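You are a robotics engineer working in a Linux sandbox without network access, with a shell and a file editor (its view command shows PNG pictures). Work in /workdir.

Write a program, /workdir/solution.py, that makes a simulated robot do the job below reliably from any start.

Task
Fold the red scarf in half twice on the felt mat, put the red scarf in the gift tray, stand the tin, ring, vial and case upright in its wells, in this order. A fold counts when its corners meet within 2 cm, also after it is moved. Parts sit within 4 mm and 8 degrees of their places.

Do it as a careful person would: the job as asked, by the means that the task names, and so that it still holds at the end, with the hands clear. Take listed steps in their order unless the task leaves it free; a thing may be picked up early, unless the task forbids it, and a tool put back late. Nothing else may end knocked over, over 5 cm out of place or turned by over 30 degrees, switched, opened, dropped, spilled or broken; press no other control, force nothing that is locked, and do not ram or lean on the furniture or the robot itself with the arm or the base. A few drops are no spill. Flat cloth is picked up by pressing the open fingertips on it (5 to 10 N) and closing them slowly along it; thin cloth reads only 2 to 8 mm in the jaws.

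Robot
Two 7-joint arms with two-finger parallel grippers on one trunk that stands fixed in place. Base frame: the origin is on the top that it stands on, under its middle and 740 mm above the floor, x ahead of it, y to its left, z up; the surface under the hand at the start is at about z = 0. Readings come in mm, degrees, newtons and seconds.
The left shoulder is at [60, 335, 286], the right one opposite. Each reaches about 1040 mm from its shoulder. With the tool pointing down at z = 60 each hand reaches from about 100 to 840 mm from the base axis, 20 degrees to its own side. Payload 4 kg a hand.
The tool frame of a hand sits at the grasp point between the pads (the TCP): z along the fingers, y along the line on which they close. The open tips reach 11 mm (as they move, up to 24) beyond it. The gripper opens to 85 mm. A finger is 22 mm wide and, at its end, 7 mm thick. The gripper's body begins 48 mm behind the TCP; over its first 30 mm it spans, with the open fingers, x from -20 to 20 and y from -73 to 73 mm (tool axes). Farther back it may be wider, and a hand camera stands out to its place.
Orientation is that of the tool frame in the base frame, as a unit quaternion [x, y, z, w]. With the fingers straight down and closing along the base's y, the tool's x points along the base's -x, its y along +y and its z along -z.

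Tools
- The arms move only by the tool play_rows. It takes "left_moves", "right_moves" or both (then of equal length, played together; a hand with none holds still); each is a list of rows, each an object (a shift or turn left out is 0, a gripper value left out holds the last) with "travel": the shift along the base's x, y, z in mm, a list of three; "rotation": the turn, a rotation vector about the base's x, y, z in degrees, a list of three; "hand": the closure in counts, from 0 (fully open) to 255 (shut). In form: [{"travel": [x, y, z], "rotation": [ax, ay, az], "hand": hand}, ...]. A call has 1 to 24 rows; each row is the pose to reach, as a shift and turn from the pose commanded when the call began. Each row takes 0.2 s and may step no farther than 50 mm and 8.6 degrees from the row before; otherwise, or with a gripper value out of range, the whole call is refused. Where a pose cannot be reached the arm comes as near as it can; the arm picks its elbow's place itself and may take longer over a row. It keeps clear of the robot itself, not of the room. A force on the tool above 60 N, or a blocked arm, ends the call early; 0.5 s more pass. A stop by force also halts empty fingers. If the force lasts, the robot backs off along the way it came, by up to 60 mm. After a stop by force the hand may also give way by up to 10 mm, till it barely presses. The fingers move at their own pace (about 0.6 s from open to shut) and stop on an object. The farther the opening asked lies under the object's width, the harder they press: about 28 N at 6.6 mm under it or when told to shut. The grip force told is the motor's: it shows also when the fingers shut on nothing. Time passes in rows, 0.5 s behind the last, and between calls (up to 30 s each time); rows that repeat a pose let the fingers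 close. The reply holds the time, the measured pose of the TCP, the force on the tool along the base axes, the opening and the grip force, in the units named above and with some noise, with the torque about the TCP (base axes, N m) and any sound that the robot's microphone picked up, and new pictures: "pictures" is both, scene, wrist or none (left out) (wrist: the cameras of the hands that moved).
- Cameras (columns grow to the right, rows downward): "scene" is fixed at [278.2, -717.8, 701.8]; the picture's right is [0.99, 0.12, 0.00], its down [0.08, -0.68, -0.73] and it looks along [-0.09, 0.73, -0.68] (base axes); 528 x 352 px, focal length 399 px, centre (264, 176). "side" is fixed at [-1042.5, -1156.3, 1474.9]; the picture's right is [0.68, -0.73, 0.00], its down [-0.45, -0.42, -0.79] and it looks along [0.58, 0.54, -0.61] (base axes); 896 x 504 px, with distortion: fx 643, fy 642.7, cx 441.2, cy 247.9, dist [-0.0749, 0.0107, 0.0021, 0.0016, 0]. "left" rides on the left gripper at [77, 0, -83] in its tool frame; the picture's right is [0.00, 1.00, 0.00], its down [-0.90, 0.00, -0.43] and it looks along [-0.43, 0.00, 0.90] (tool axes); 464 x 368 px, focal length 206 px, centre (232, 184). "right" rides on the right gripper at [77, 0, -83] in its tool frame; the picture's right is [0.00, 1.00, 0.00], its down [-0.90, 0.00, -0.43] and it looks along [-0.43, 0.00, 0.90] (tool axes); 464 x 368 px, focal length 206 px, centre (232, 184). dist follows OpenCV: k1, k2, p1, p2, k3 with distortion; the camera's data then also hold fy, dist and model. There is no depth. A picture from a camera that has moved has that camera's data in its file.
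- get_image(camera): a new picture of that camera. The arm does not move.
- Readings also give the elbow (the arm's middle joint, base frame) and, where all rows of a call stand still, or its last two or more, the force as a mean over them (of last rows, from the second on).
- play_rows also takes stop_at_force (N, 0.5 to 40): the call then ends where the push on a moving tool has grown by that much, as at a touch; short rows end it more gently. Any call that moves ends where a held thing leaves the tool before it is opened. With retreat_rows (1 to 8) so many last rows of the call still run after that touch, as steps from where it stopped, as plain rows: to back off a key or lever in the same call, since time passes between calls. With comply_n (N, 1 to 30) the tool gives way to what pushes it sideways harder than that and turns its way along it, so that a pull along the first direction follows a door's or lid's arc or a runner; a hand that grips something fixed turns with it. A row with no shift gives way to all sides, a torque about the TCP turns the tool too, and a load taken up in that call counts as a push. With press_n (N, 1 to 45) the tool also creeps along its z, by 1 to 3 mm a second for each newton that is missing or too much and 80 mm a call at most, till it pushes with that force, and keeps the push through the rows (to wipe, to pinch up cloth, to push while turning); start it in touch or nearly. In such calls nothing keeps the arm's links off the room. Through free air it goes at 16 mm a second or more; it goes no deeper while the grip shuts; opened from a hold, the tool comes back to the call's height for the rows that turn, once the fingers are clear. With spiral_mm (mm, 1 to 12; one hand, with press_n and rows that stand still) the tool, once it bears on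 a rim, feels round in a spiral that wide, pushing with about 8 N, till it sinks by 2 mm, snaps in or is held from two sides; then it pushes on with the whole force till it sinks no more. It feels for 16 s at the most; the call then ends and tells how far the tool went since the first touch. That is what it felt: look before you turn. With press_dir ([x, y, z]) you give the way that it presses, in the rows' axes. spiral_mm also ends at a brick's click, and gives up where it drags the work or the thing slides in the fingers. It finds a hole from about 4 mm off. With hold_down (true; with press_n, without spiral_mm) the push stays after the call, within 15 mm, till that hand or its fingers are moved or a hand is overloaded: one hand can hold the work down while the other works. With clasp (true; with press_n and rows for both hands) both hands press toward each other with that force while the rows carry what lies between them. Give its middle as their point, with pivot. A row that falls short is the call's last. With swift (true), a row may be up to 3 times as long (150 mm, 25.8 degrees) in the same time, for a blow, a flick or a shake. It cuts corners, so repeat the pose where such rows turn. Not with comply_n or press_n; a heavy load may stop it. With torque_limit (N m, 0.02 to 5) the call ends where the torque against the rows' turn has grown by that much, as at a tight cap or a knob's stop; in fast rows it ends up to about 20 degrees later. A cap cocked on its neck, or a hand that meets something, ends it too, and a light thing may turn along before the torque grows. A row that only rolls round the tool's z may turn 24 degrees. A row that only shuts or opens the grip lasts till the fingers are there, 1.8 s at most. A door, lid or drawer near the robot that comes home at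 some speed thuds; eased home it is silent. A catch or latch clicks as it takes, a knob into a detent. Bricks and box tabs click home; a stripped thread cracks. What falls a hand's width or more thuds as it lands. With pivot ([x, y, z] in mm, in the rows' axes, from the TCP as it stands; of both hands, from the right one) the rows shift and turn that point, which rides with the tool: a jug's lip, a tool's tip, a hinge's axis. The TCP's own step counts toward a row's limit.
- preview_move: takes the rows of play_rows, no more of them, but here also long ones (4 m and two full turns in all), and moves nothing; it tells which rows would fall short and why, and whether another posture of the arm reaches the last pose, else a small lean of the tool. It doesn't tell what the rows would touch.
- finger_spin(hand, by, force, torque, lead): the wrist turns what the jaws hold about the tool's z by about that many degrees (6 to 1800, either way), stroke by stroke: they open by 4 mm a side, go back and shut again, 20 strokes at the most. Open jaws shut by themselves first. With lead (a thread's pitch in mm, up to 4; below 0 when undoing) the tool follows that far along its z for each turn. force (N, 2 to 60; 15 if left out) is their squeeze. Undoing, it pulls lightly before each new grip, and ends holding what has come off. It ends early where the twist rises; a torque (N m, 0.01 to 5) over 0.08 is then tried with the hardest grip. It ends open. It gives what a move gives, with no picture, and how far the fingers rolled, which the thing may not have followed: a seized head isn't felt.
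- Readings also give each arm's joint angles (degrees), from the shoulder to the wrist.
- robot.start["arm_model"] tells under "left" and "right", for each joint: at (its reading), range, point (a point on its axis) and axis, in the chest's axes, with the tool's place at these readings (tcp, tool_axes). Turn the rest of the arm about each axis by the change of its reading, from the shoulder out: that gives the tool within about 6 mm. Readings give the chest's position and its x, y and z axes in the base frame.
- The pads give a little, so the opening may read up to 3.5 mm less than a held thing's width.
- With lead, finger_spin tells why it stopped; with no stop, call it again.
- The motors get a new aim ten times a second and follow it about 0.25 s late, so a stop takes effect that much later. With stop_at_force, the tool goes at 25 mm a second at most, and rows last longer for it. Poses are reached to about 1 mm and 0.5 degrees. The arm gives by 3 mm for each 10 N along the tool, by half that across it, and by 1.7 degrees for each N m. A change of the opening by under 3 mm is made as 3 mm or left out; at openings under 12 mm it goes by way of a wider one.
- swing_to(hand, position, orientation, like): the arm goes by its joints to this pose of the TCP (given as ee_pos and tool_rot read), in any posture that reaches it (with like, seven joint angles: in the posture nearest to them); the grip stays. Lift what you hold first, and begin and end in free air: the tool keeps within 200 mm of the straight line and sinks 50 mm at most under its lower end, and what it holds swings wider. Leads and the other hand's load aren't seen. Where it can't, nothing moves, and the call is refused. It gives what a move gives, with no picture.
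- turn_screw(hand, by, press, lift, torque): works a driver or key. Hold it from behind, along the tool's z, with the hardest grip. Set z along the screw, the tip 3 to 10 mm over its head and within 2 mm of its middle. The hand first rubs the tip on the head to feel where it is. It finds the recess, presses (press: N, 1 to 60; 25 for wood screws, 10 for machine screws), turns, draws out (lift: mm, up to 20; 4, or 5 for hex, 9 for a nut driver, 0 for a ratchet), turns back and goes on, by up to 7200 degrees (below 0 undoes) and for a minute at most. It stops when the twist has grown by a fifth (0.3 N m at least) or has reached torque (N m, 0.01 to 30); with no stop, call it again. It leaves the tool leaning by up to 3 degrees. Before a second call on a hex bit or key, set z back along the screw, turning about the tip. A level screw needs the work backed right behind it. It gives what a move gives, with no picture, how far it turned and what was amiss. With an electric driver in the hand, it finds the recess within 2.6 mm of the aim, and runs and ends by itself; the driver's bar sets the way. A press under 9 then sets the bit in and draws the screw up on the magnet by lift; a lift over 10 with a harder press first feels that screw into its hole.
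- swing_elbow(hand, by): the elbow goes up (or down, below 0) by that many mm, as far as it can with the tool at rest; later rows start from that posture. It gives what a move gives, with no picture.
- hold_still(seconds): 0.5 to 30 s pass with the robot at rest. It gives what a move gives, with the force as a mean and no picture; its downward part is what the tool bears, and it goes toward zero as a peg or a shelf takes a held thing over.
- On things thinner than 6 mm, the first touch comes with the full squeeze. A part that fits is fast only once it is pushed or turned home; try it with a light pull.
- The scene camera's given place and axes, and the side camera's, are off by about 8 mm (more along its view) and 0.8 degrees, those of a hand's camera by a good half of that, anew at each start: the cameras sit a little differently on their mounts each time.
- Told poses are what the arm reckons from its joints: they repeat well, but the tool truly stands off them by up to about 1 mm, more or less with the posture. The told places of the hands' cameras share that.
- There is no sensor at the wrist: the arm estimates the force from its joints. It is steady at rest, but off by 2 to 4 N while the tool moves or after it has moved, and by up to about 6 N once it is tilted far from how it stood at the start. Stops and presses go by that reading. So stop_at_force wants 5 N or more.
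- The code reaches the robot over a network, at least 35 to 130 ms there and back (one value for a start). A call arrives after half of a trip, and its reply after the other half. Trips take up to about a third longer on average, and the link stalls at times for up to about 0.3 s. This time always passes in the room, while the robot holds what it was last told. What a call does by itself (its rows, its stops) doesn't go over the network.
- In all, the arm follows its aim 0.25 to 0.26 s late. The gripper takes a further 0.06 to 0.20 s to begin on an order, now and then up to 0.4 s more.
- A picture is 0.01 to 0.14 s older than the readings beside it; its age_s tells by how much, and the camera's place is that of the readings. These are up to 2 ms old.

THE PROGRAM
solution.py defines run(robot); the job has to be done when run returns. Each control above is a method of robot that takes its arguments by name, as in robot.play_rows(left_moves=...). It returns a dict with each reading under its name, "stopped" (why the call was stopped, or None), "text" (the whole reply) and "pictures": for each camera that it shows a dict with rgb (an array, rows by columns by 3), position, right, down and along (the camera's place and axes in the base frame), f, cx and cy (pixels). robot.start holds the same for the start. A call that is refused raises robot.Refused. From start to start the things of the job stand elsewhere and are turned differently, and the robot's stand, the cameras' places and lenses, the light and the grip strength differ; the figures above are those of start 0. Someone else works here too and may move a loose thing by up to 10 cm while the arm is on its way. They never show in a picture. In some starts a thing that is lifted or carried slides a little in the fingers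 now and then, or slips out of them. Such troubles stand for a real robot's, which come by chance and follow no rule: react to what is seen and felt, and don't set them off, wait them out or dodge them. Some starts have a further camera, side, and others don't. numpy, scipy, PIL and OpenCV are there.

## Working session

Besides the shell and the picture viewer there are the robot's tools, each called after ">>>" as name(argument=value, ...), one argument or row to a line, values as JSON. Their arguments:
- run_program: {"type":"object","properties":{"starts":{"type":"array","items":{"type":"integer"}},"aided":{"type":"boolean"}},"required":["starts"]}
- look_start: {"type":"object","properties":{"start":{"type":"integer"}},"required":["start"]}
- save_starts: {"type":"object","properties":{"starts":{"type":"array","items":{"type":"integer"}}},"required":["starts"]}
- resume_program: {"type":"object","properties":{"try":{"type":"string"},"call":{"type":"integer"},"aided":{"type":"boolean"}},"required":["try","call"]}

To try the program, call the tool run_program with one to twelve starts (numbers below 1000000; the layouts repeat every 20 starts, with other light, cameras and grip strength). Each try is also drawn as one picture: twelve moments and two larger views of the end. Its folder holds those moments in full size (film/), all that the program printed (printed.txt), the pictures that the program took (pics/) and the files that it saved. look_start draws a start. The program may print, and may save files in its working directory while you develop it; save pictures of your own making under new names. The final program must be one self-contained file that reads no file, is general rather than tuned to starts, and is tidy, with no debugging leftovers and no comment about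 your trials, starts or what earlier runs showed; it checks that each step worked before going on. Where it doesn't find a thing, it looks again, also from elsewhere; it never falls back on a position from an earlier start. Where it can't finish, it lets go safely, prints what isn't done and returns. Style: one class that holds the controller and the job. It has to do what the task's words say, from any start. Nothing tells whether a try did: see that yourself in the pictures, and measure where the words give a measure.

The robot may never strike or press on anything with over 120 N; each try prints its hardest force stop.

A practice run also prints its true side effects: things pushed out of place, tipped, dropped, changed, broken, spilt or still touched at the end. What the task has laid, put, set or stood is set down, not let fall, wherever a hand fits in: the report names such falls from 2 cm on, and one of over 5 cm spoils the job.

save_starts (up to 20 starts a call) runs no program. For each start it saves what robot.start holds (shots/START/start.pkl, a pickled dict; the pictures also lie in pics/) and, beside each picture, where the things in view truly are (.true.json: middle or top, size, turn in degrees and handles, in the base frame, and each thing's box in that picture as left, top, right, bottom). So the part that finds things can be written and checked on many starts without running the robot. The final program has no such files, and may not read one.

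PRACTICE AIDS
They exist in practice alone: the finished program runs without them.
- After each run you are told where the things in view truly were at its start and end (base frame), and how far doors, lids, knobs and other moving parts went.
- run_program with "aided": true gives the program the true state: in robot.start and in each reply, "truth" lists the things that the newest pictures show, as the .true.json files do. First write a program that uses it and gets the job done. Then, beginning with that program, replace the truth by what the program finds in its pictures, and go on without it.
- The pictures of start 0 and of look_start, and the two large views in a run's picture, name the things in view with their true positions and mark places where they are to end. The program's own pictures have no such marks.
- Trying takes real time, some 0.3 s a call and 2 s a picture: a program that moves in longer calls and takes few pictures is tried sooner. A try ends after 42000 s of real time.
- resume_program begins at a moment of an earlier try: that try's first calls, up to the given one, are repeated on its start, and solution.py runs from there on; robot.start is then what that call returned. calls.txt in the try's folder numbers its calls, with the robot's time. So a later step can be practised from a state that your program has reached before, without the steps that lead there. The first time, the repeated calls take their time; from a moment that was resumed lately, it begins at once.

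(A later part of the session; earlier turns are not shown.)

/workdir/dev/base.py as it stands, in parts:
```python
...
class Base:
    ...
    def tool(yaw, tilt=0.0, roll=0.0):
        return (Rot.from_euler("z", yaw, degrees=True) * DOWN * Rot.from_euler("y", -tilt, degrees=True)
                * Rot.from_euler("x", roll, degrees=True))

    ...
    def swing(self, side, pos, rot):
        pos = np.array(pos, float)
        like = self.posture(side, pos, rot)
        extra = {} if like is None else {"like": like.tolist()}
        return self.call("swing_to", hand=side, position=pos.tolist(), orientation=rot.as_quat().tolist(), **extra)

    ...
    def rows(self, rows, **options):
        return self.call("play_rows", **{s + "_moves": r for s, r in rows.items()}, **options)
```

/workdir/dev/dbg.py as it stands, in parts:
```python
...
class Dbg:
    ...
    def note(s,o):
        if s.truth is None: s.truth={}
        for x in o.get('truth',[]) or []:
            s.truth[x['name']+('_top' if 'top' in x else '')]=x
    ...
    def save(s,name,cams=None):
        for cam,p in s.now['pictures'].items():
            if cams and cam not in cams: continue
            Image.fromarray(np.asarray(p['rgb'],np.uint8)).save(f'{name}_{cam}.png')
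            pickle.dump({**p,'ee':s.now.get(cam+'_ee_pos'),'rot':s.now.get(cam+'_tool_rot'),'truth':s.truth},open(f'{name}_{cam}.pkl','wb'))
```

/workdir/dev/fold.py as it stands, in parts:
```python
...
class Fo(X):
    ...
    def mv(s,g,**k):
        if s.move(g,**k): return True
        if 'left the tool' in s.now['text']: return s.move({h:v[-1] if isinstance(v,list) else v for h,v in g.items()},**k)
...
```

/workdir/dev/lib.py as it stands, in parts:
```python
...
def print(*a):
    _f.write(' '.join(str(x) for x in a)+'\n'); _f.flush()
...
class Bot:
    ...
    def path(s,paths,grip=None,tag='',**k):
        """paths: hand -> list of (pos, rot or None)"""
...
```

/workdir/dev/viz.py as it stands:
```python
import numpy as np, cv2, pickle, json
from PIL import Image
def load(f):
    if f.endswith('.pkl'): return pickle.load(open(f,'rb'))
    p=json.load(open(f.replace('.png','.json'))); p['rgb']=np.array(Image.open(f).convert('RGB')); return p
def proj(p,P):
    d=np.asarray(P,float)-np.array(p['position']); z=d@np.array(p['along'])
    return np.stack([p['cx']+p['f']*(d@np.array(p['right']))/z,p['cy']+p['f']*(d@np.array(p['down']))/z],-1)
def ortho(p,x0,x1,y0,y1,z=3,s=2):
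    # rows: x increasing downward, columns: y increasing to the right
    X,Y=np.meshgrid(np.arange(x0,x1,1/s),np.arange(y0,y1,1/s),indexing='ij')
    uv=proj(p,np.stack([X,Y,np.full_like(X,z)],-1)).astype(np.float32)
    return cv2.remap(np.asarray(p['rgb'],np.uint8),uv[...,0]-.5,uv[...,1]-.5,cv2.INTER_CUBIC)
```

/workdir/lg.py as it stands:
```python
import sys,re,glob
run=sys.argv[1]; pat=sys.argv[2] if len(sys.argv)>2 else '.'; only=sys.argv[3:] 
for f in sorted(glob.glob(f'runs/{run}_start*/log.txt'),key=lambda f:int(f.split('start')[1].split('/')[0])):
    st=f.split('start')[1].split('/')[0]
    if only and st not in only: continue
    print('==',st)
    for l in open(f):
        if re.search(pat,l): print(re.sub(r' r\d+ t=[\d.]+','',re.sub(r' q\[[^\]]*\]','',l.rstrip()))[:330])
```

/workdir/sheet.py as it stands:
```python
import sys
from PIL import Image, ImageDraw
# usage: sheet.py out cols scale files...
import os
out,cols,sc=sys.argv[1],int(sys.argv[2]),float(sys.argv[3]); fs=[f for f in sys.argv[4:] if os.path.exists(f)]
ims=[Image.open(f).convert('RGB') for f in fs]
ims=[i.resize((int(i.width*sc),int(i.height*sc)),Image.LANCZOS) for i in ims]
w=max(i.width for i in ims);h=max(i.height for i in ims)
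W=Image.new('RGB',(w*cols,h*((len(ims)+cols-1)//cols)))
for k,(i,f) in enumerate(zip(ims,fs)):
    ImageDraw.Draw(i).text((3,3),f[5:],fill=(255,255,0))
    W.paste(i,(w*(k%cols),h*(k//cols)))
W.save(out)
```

```bash
cd /workdir; python lg.py 025 '^(PAR|P.*\), \(|R (lay1|flip|shut|lift|tray|f1|f2))' | sed 's/ op / /; s/^R //; s/ top.* W [0-9.]*//' ; python sheet.py pics/a.png 6 0.5 runs/025_start{0,20,40,60,80,100,120,140,160,180,200,220}/{tray,f1pat,f1iron,f2pat,f2iron}_right.png
```

```text
== 0
lay1 [-6,5] [-6,5] 1.6
flip [[5,2],[-1,4],[0,-4],[-3,-1]] z [5,3,4,4] max 9 25.6
PAR 15 6 10
shut [[8,-6],[-4,4],[2,-2],[-6,4]] z [13,4,5,4] max 20 4.0
lift0 [[7,-6],[-3,4],[2,-2],[-5,4]] z [58,49,50,50] max 18 2.0
tray [[10,-5],[-9,2],[3,-1],[-4,3]] z [13,4,4,7] max 22 35.2
f1pat [[9,-5],[-10,5],[2,1],[-2,0]] z [7,5,6,5] max 22 0.0
f2iron [[10,1],[-12,2],[2,-1],[-2,-1]] z [15,5,8,8] max 24 50.0
== 20
lay1 [-6,5] [-4,5] 1.6
flip [[8,0],[-2,6],[-2,-2],[-3,-3]] z [4,3,4,4] max 12 25.6
PAR 20 6 10
shut [[7,-7],[-7,7],[2,-1],[-2,2]] z [10,6,4,4] max 20 2.4
lift0 [[7,-6],[-6,6],[2,-2],[-2,2]] z [56,51,49,49] max 19 2.4
tray [[9,-2],[-7,3],[1,-2],[-4,0]] z [7,6,5,5] max 17 35.6
f1pat [[11,-1],[-8,2],[1,0],[-3,-2]] z [5,4,4,4] max 19 0.0
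f2iron [[10,-2],[-9,2],[2,2],[-2,-2]] z [9,4,5,4] max 20 50.0
== 40
lay1 [-6,6] [-2,7] 2.0
flip [[0,-3],[2,6],[0,-3],[-4,1]] z [5,3,3,4] max 9 26.0
PAR 20 10 25
shut [[5,-4],[-5,4],[2,-2],[-3,3]] z [14,6,8,12] max 15 3.2
lift0 [[4,-4],[-4,4],[2,-2],[-2,3]] z [55,47,49,53] max 14 2.9
tray [[6,-4],[-3,8],[2,-4],[-4,0]] z [7,4,6,11] max 15 35.2
f1pat [[3,-8],[-2,8],[1,-4],[-1,3]] z [4,4,4,5] max 17 0.0
f2iron [[-8,9],[-3,4],[0,-9],[10,-3]] z [70,4,5,4] max 69 49.1
== 60
lay1 [-11,9] [-1,9] 2.1
flip [[-2,-2],[3,6],[1,-5],[-1,2]] z [4,3,3,4] max 11 26.0
PAR 20 4 10
shut [[5,-4],[-6,6],[3,-2],[-1,0]] z [15,4,6,13] max 19 2.9
lift0 [[5,-4],[-6,6],[3,-2],[-1,0]] z [58,46,49,56] max 20 2.9
tray [[7,-3],[-6,9],[3,-3],[-3,-2]] z [9,4,4,12] max 18 34.8
f1pat [[9,-7],[-6,11],[-1,-4],[-3,-1]] z [8,4,5,6] max 24 0.0
f2iron [[8,-3],[-6,11],[-2,-7],[0,0]] z [14,4,4,5] max 22 49.9
== 80
lay1 [-1,2] [-9,2] 1.5
flip [[9,3],[-2,3],[1,-3],[-9,-2]] z [4,3,4,4] max 19 25.6
PAR 15 6 10
shut [[8,-8],[-6,8],[0,-2],[-2,2]] z [13,3,6,9] max 24 2.0
lift0 [[8,-8],[-7,7],[1,-1],[-3,3]] z [58,49,51,54] max 23 2.0
tray [[9,-8],[-7,9],[1,0],[-4,0]] z [11,5,4,7] max 24 35.1
f1iron [[8,0],[-5,12],[4,-2],[-7,-9]] z [18,5,7,4] max 22 59.2
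f2pat [[5,-4],[-4,13],[5,-1],[-6,-8]] z [8,5,6,4] max 21 0.0
== 100
lay1 [-6,6] [1,6] 1.9
flip [[6,1],[4,6],[0,-2],[-12,-5]] z [4,3,4,4] max 19 25.9
PAR 20 6 10
shut [[6,-6],[1,-1],[-1,1],[-6,6]] z [10,3,4,6] max 17 2.6
lift0 [[0,0],[20,-19],[-7,8],[-12,12]] z [57,3,50,52] max 66 2.6
tray [[11,-36],[-9,98],[1,-33],[-4,-28]] z [7,4,4,7] max 136 35.2
f1iron [[10,-33],[-6,98],[0,-33],[-4,-31]] z [17,4,5,10] max 133 60.2
f2pat [[10,-32],[-6,98],[0,-34],[-4,-32]] z [18,4,5,11] max 132 0.0
== 120
lay1 [-8,7] [-3,7] 2.1
flip [[5,2],[-4,1],[-4,-8],[2,4]] z [4,3,4,4] max 13 26.1
PAR 20 10 25
shut [[0,0],[-3,3],[5,-5],[-1,1]] z [8,3,3,5] max 11 1.5
lift0 [[0,0],[-3,3],[5,-4],[-1,2]] z [51,46,46,48] max 11 1.5
tray [[3,2],[-4,2],[4,-6],[-3,3]] z [4,4,5,5] max 11 34.8
f1iron [[8,6],[-8,1],[0,-10],[-1,4]] z [8,5,5,5] max 18 59.1
f2pat [[8,6],[-8,1],[0,-10],[-1,4]] z [8,5,4,5] max 18 0.0
== 140
lay1 [-1,3] [-7,4] 2.1
flip [[6,1],[-4,2],[-2,-5],[-1,2]] z [4,3,4,4] max 10 26.1
PAR 20 4 10
shut [[10,-10],[-4,3],[5,-5],[-11,11]] z [13,3,5,10] max 30 2.4
lift0 [[4,-3],[13,-16],[0,1],[-16,17]] z [58,3,51,55] max 68 2.4
tray [[4,-23],[15,54],[-2,-23],[-17,-8]] z [5,4,4,9] max 79 35.7
f1iron [[6,-17],[13,56],[-8,-22],[-10,-16]] z [11,5,4,4] max 81 60.3
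f2pat [[6,-18],[13,56],[-8,-22],[-10,-16]] z [9,5,4,4] max 81 0.0
== 160
lay1 [-9,9] [2,9] 2.0
flip [[0,-2],[6,7],[4,-3],[-10,-3]] z [5,3,3,5] max 20 26.1
PAR 15 6 10
shut [[-1,1],[-2,2],[3,-3],[0,0]] z [39,4,5,19] max 35 1.7
lift0 [[-1,1],[-2,2],[3,-3],[0,0]] z [82,47,48,62] max 35 1.7
tray [[2,-2],[-7,4],[8,-2],[-2,0]] z [35,4,4,17] max 33 34.6
f1iron [[-12,9],[-7,4],[14,-9],[4,-3]] z [33,4,4,8] max 43 70.3
f2pat [[-14,10],[-6,4],[14,-10],[6,-3]] z [22,4,4,8] max 39 0.0
== 180
lay1 [-4,5] [-1,5] 2.2
flip [[3,0],[4,5],[3,-2],[-10,-4]] z [4,3,4,4] max 17 25.9
PAR 20 6 10
shut [[2,-2],[-3,2],[3,-2],[-3,2]] z [15,4,11,18] max 14 2.9
lift0 [[2,-2],[-3,3],[3,-3],[-2,1]] z [60,49,56,63] max 14 2.9
tray [[5,-4],[-4,4],[3,0],[-4,0]] z [9,4,8,14] max 13 34.9
f1iron [[5,-4],[-7,5],[5,2],[-4,-2]] z [79,4,6,10] max 76 72.4
f2pat [[10,-2],[-10,4],[3,1],[-4,-4]] z [12,4,5,8] max 22 0.0
== 200
lay1 [-6,7] [-4,7] 2.0
flip [[4,1],[0,3],[1,-5],[-5,0]] z [4,3,4,4] max 9 26.0
PAR 20 10 25
shut [[3,-3],[-4,5],[3,-3],[-1,1]] z [13,3,3,15] max 15 2.0
lift0 [[3,-2],[-5,4],[3,-2],[-1,0]] z [52,42,42,54] max 15 2.0
tray [[4,-4],[-4,6],[5,-2],[-4,-2]] z [6,4,4,10] max 13 35.3
f1iron [[8,9],[-2,7],[-4,-12],[-2,-5]] z [30,5,4,9] max 36 70.3
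f2pat [[8,7],[-3,8],[-4,-11],[-2,-4]] z [22,5,4,9] max 28 0.0
== 220
lay1 [-3,6] [-1,6] 2.0
flip [[4,-1],[5,7],[4,-1],[-14,-6]] z [4,3,3,4] max 23 26.0
PAR 20 4 10
shut [[4,-4],[-5,4],[1,-1],[-1,0]] z [11,4,9,15] max 14 2.4
lift0 [[4,-4],[-4,4],[2,-2],[-2,0]] z [57,50,55,62] max 14 2.4
tray [[4,-4],[-3,8],[1,0],[-3,-2]] z [10,4,7,14] max 15 35.6
f1iron [[0,0],[-1,8],[-1,-4],[1,-4]] z [71,4,7,17] max 67 70.4
f2pat [[7,4],[-1,8],[-5,-6],[-1,-5]] z [10,4,6,15] max 17 0.0
```

View /workdir/pics/a.png

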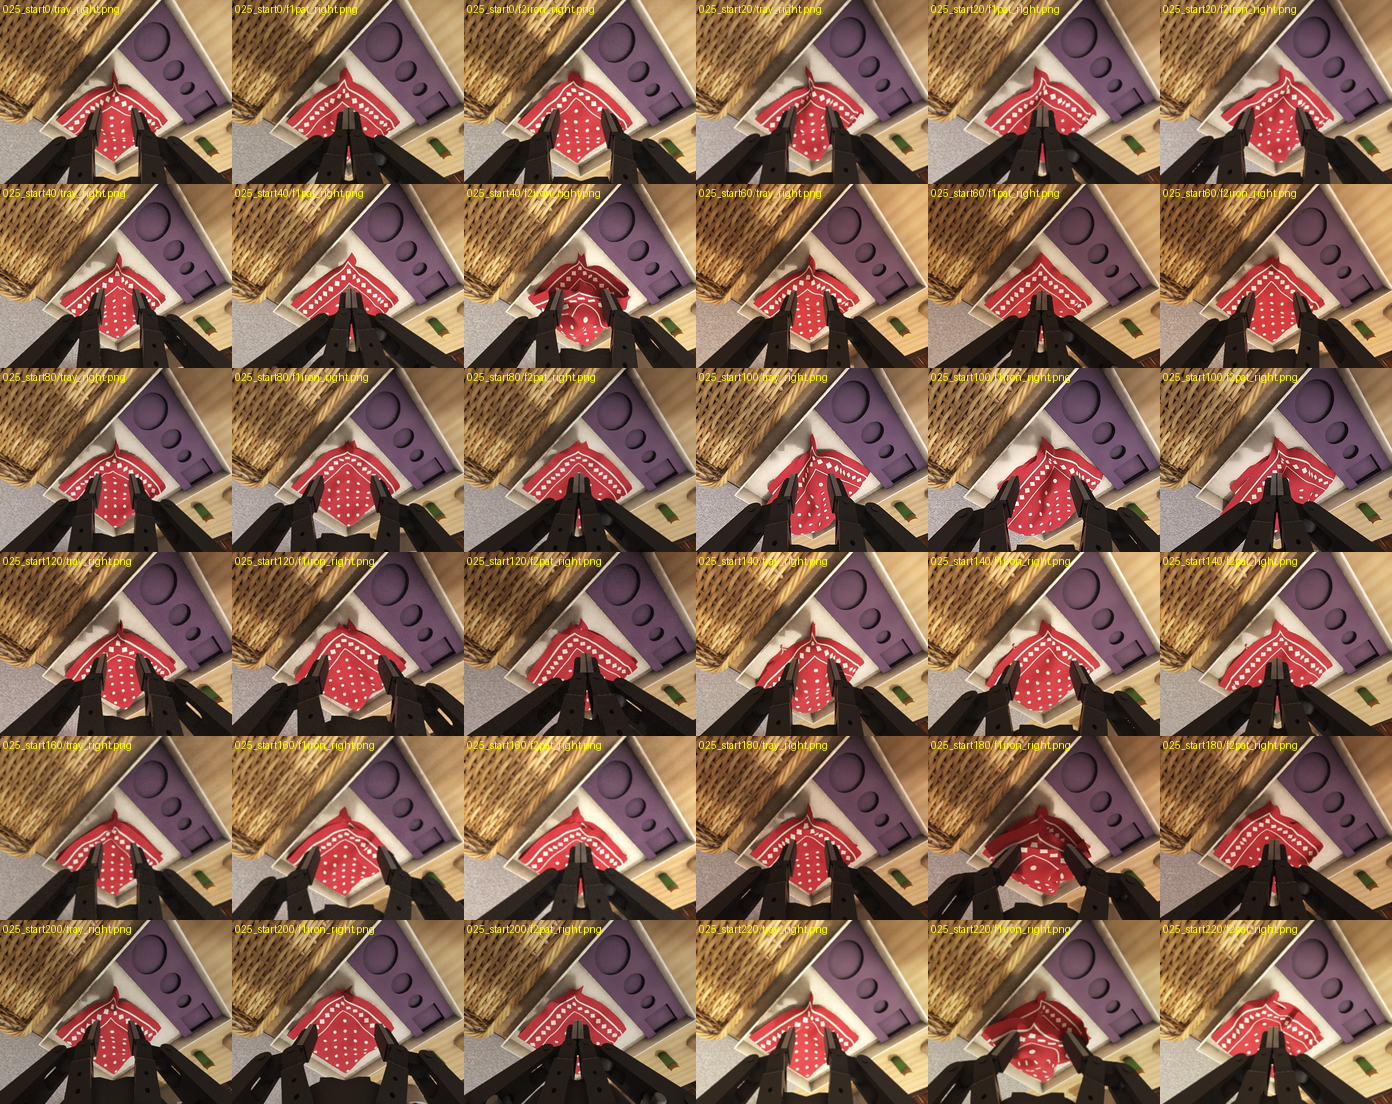

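```bash
cd /workdir
python - <<'E'
import pickle,json,glob,numpy as np
for s in range(20):
    st=pickle.load(open(f'shots/{s}/start.pkl','rb'))
    T={}
    for f in glob.glob(f'shots/{s}/pics/*.true.json'):
        d=json.load(open(f)); d=d if isinstance(d,list) else d.get('things',d)
        for x in d:
            T.setdefault(x['name']+('_top' if 'top' in x else ''),x)
    g=lambda n:(np.round(T[n]['centre'][:2]).astype(int).tolist() if n in T else None)
    P=st['pictures']
    print(s,'sc',g('red scarf'),'tray',g('gift tray'),'tin',g('hair pin tin'),'ring',g('wooden scarf ring'),'vial',g('glitter vial'),'case',g('brooch case'),{k:(round(v['f']),'dist' in v) for k,v in P.items() if k!='side'},'side' in P)
print({k:v for k,v in P['scene'].items() if k!='rgb'}); print(T['brooch case'],T['gift tray'],T.get('gift tray_top'))
print(st['arm_model']['right']['range'])
print([np.round(pickle.load(open(f'shots/{s}/start.pkl','rb'))['pictures']['scene']['position']).tolist() for s in range(0,20,2)])
E
```

```text
0 sc [400, 353] tray [292, -77] tin [81, -224] ring [187, -309] vial [101, -143] case [392, -306] {'scene': (399, False), 'right': (206, False), 'left': (206, False)} True
1 sc [400, 353] tray [292, -77] tin [217, -318] ring [302, -301] vial [503, -315] case [396, -309] {'scene': (416, False), 'right': (206, False), 'left': (206, False)} True
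2 sc [400, 153] tray [292, -277] tin [545, -533] ring [162, -542] vial [370, -502] case [302, -531] {'scene': (484, False), 'right': (206, False), 'left': (206, False)} True
3 sc [400, 353] tray [292, -77] tin [21, -241] ring [322, -288] vial [374, -270] case [108, -138] {'scene': (309, False), 'right': (206, False), 'left': (206, False)} True
4 sc [400, 53] tray None tin [566, -609] ring [144, -638] vial [202, -559] case [487, -625] {'scene': (345, False), 'right': (206, False), 'left': (206, False)} True
5 sc [400, 353] tray [292, -77] tin [571, -369] ring [125, -100] vial [258, -361] case [419, -350] {'scene': (484, False), 'right': (206, False), 'left': (206, False)} True
6 sc [400, -47] tray [292, -478] tin [269, -767] ring [412, -722] vial [91, -730] case [123, -661] {'scene': (484, False), 'right': (206, False), 'left': (206, False)} True
7 sc [400, 353] tray [292, -77] tin [210, -329] ring [321, -326] vial [134, -225] case [548, -322] {'scene': (400, False), 'right': (206, False), 'left': (206, False)} True
8 sc [400, 353] tray [292, -77] tin [267, -333] ring [85, -215] vial [419, -371] case [506, -316] {'scene': (414, False), 'right': (206, False), 'left': (206, False)} True
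9 sc [350, -97] tray [242, -527] tin [11, -748] ring [230, -786] vial [86, -677] case [464, -746] {'scene': (376, False), 'right': (206, False), 'left': (206, False)} True
10 sc [400, 353] tray [292, -77] tin [593, -300] ring [355, -286] vial [115, -228] case [450, -291] {'scene': (484, False), 'right': (206, False), 'left': (206, False)} True
11 sc [400, 53] tray None tin [389, -616] ring [167, -580] vial [100, -637] case [513, -626] {'scene': (386, False), 'right': (206, False), 'left': (206, False)} True
12 sc [350, 3] tray [242, -427] tin [75, -614] ring [369, -690] vial [469, -695] case [290, -664] {'scene': (405, False), 'right': (206, False), 'left': (206, False)} True
13 sc [400, 53] tray None tin [490, -626] ring [248, -629] vial [131, -597] case [358, -616] {'scene': (390, False), 'right': (206, False), 'left': (206, False)} True
14 sc [400, 53] tray [292, -377] tin [150, -597] ring [526, -609] vial [460, -618] case [389, -598] {'scene': (358, False), 'right': (206, False), 'left': (206, False)} True
15 sc [350, 3] tray [242, -428] tin [44, -629] ring [260, -647] vial [366, -710] case [429, -690] {'scene': (484, False), 'right': (206, False), 'left': (206, False)} True
16 sc [400, 303] tray [292, -127] tin [237, -346] ring [433, -378] vial [605, -348] case [329, -384] {'scene': (445, False), 'right': (206, False), 'left': (206, False)} True
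17 sc [400, 353] tray [292, -78] tin [338, -333] ring [109, -187] vial [527, -282] case [194, -327] {'scene': (398, False), 'right': (206, False), 'left': (206, False)} True
18 sc [350, 353] tray None tin [373, -303] ring [189, -349] vial [449, -348] case [179, -275] {'scene': (310, False), 'right': (206, False), 'left': (206, False)} True
19 sc [350, 3] tray [242, -427] tin [191, -636] ring [418, -670] vial [38, -625] case [319, -651] {'scene': (484, False), 'right': (206, False), 'left': (206, False)} True
{'position': array([  387. , -1384.7,   928.1]), 'right': array([0.9923, 0.1239, 0.    ]), 'down': array([ 0.0773, -0.6191, -0.7815]), 'along': array([-0.0968,  0.7755, -0.6239]), 'f': 483.6, 'cx': 264.0, 'cy': 176.0, 'age_s': 0.04}
{'name': 'brooch case', 'centre': [319.0, -651.0, 15.0], 'size': [44.0, 44.0, 29.0], 'yaw': -34.0, 'tilt': 0, 'foot_top_z': [0.0, 29.0], 'box': [627, 263, 659, 293]} {'name': 'gift tray', 'centre': [242.0, -427.0, 15.0], 'size': [300.0, 218.0, 30.0], 'yaw': -90.0, 'tilt': 0, 'foot_top_z': [0.0, 30.0], 'box': [449, 258, 626, 351]} {'name': 'gift tray', 'top': [242.0, -387.0, 4.0], 'size': [214.0, 212.0], 'yaw': 90.0}
[[-175.0, 175.0], [-126.0, 126.0], [-175.0, 175.0], [2.0, 145.0], [-175.0, 175.0], [-117.0, 117.0], [-175.0, 175.0]]
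[[278.0, -718.0, 702.0], [-362.0, -922.0, 918.0], [606.0, -783.0, 1050.0], [168.0, -1347.0, 982.0], [642.0, -708.0, 691.0], [210.0, -1038.0, 900.0], [305.0, -1118.0, 710.0], [136.0, -871.0, 817.0], [607.0, -758.0, 655.0], [351.0, 884.0, 884.0]]
```

```bash
cd /workdir; python sheet.py pics/a.png 4 0.66 shots/{0,1,2,3,4,5,6,7,8,9,10,11,12,13,14,15,16,17,18,19}/pics/000_scene.png; python - <<'E'
import sys; sys.path.insert(0,'dev')
from viz import *
ims=[]
for s in (0,120,200):
    p=load(f'runs/025_start{s}/tray_right.pkl'); ims.append(ortho(p,170,420,-250,-100,18,3))
Image.fromarray(np.hstack(ims)).save('pics/b.png')
E
```

```text
(no output)
```

View /workdir/pics/a.png

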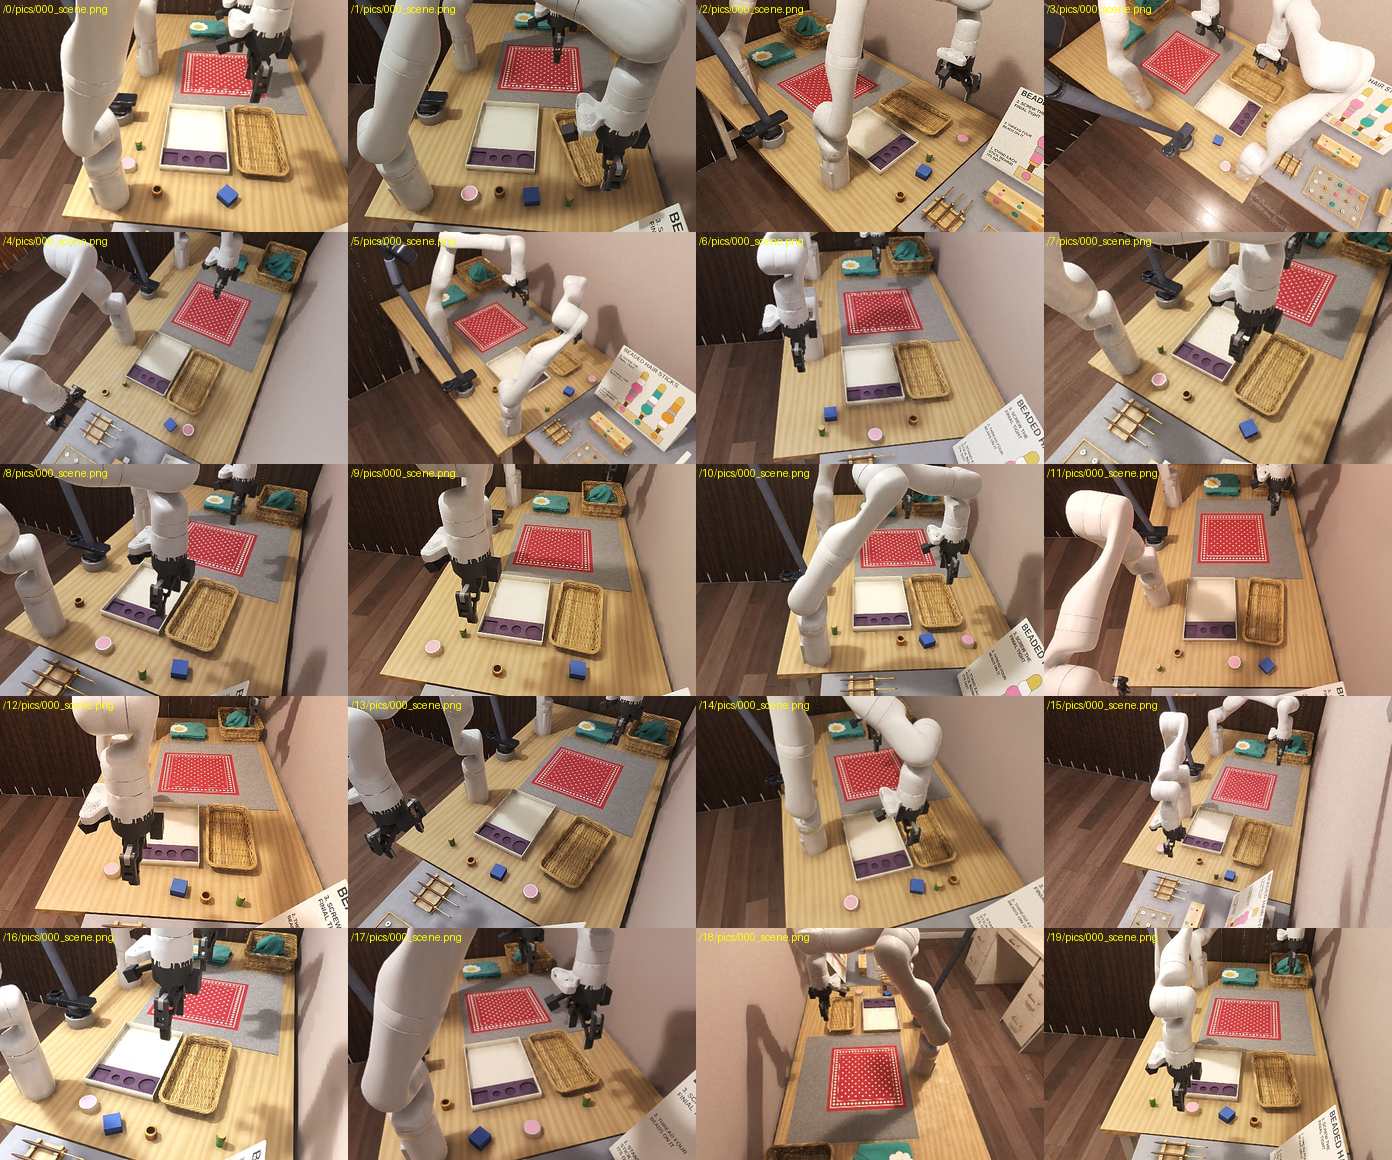

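View /workdir/pics/b.png

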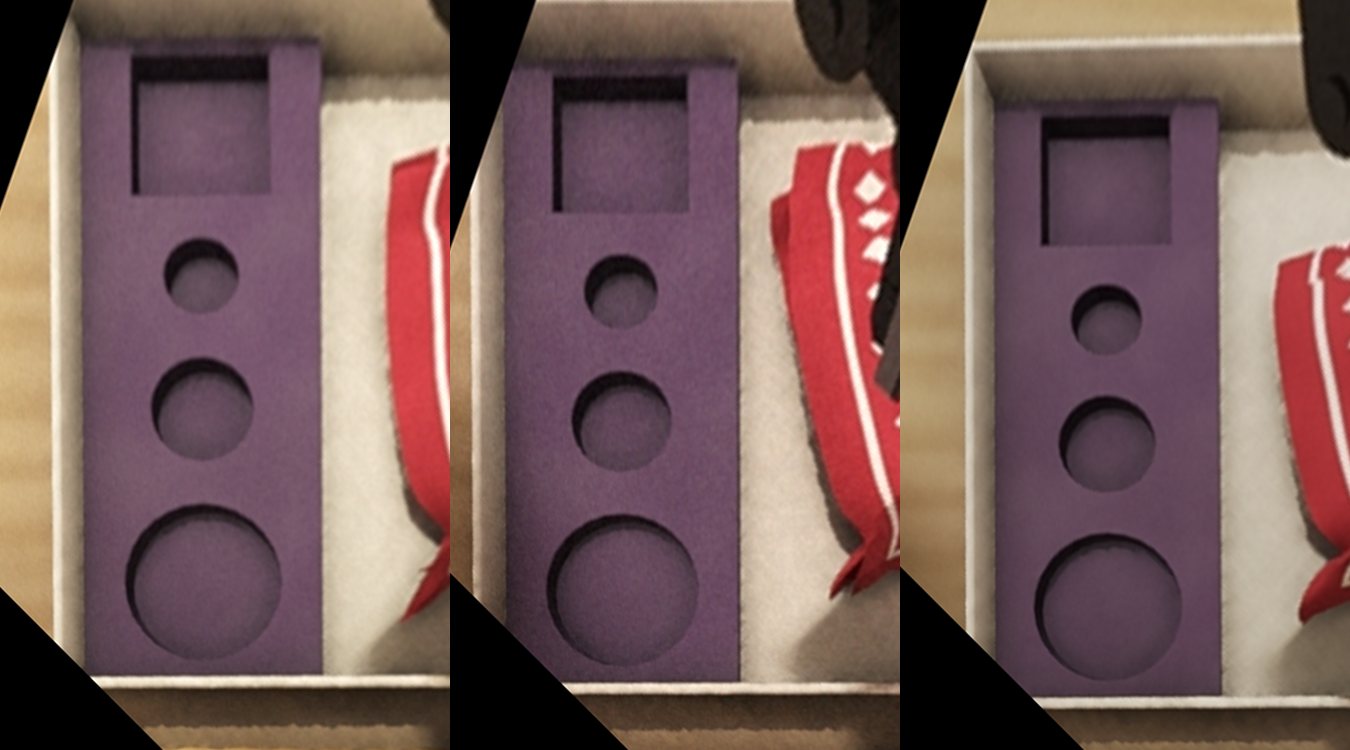

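```bash
cd /workdir; cat > solution.py <<'E'
import sys; sys.path.insert(0,'/workdir/dev')
from fold import *
def lean(b,pos,yaw,side='right'):
    sh=b.chest+b.model[side]['point'][1]; out=np.r_[pos[:2]-sh[:2],0]; out/=np.linalg.norm(out)
    for a in sorted(range(-40,41,2),key=abs):
        R=Rot.from_rotvec(np.cross(UP,out)*np.radians(a))*b.tool(yaw)
        v=pos-309*R.apply(UP)-sh
        if 270<np.linalg.norm(v)<712 and np.linalg.norm(v[:2])>170: return R
def run(robot):
    b=Fo(robot); b.note(robot.start); R='right'
    def view(n,p,yaw,cams=('right',)):
        p=np.array(p,float)
        try: b.swing(R,p,lean(b,p,yaw))
        except robot.Refused: return
        b.rows({R:[{'hand':0}]},pictures='both' if 'scene' in cams else 'wrist'); b.save(n,cams)
    b.swing('left',[380,520,330],b.tool(270))
    view('s0',[380,-150,400],180,('right','scene'))
    c=np.array(b.truth['red scarf']['centre'][:2]); sh=np.array([60,-335]); t=c+[-108,-430]
    def pull(p,r=620): v=p-sh; return sh+v*min(1,r/np.linalg.norm(v))
    view('c0',np.r_[pull(c,590),340],180)
    view('c1',np.r_[pull(c+[0,-150]),200],90)
    view('c2',np.r_[pull(c+[110,-160],660),140],180)
    view('c3',np.r_[pull(c+[-90,-120]),220],270)
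    w=t+[0,-107]
    view('w0',np.r_[w+[30,0],130],270)
    view('w1',np.r_[w+[30,0],130],90)
    view('p0',np.r_[w+[60,-110],330],90)
    view('p1',np.r_[w+[-120,-80],330],90)
    for n in ('hair pin tin','wooden scarf ring','glitter vial','brooch case'):
        if n not in b.truth: log('MISSING',n); continue
        p=np.array(b.truth[n]['centre'][:2]); az=np.degrees(np.arctan2(*(p-sh)[::-1]))
        yaw=az+180 if np.linalg.norm(p-sh)<330 else 270
        b.mv({R:np.r_[b.pos(R)[:2],200]})
        view('h'+n.split()[-1],np.r_[p,190],yaw)
        b.mv({R:(np.r_[p,100],lean(b,np.r_[p,100],yaw))},pictures='wrist'); b.save('l'+n.split()[-1])
        log('PART',n,p,b.truth[n]['centre'])
    b.mv({R:np.r_[b.pos(R)[:2],200]})
E
```

```text
(no output)
```

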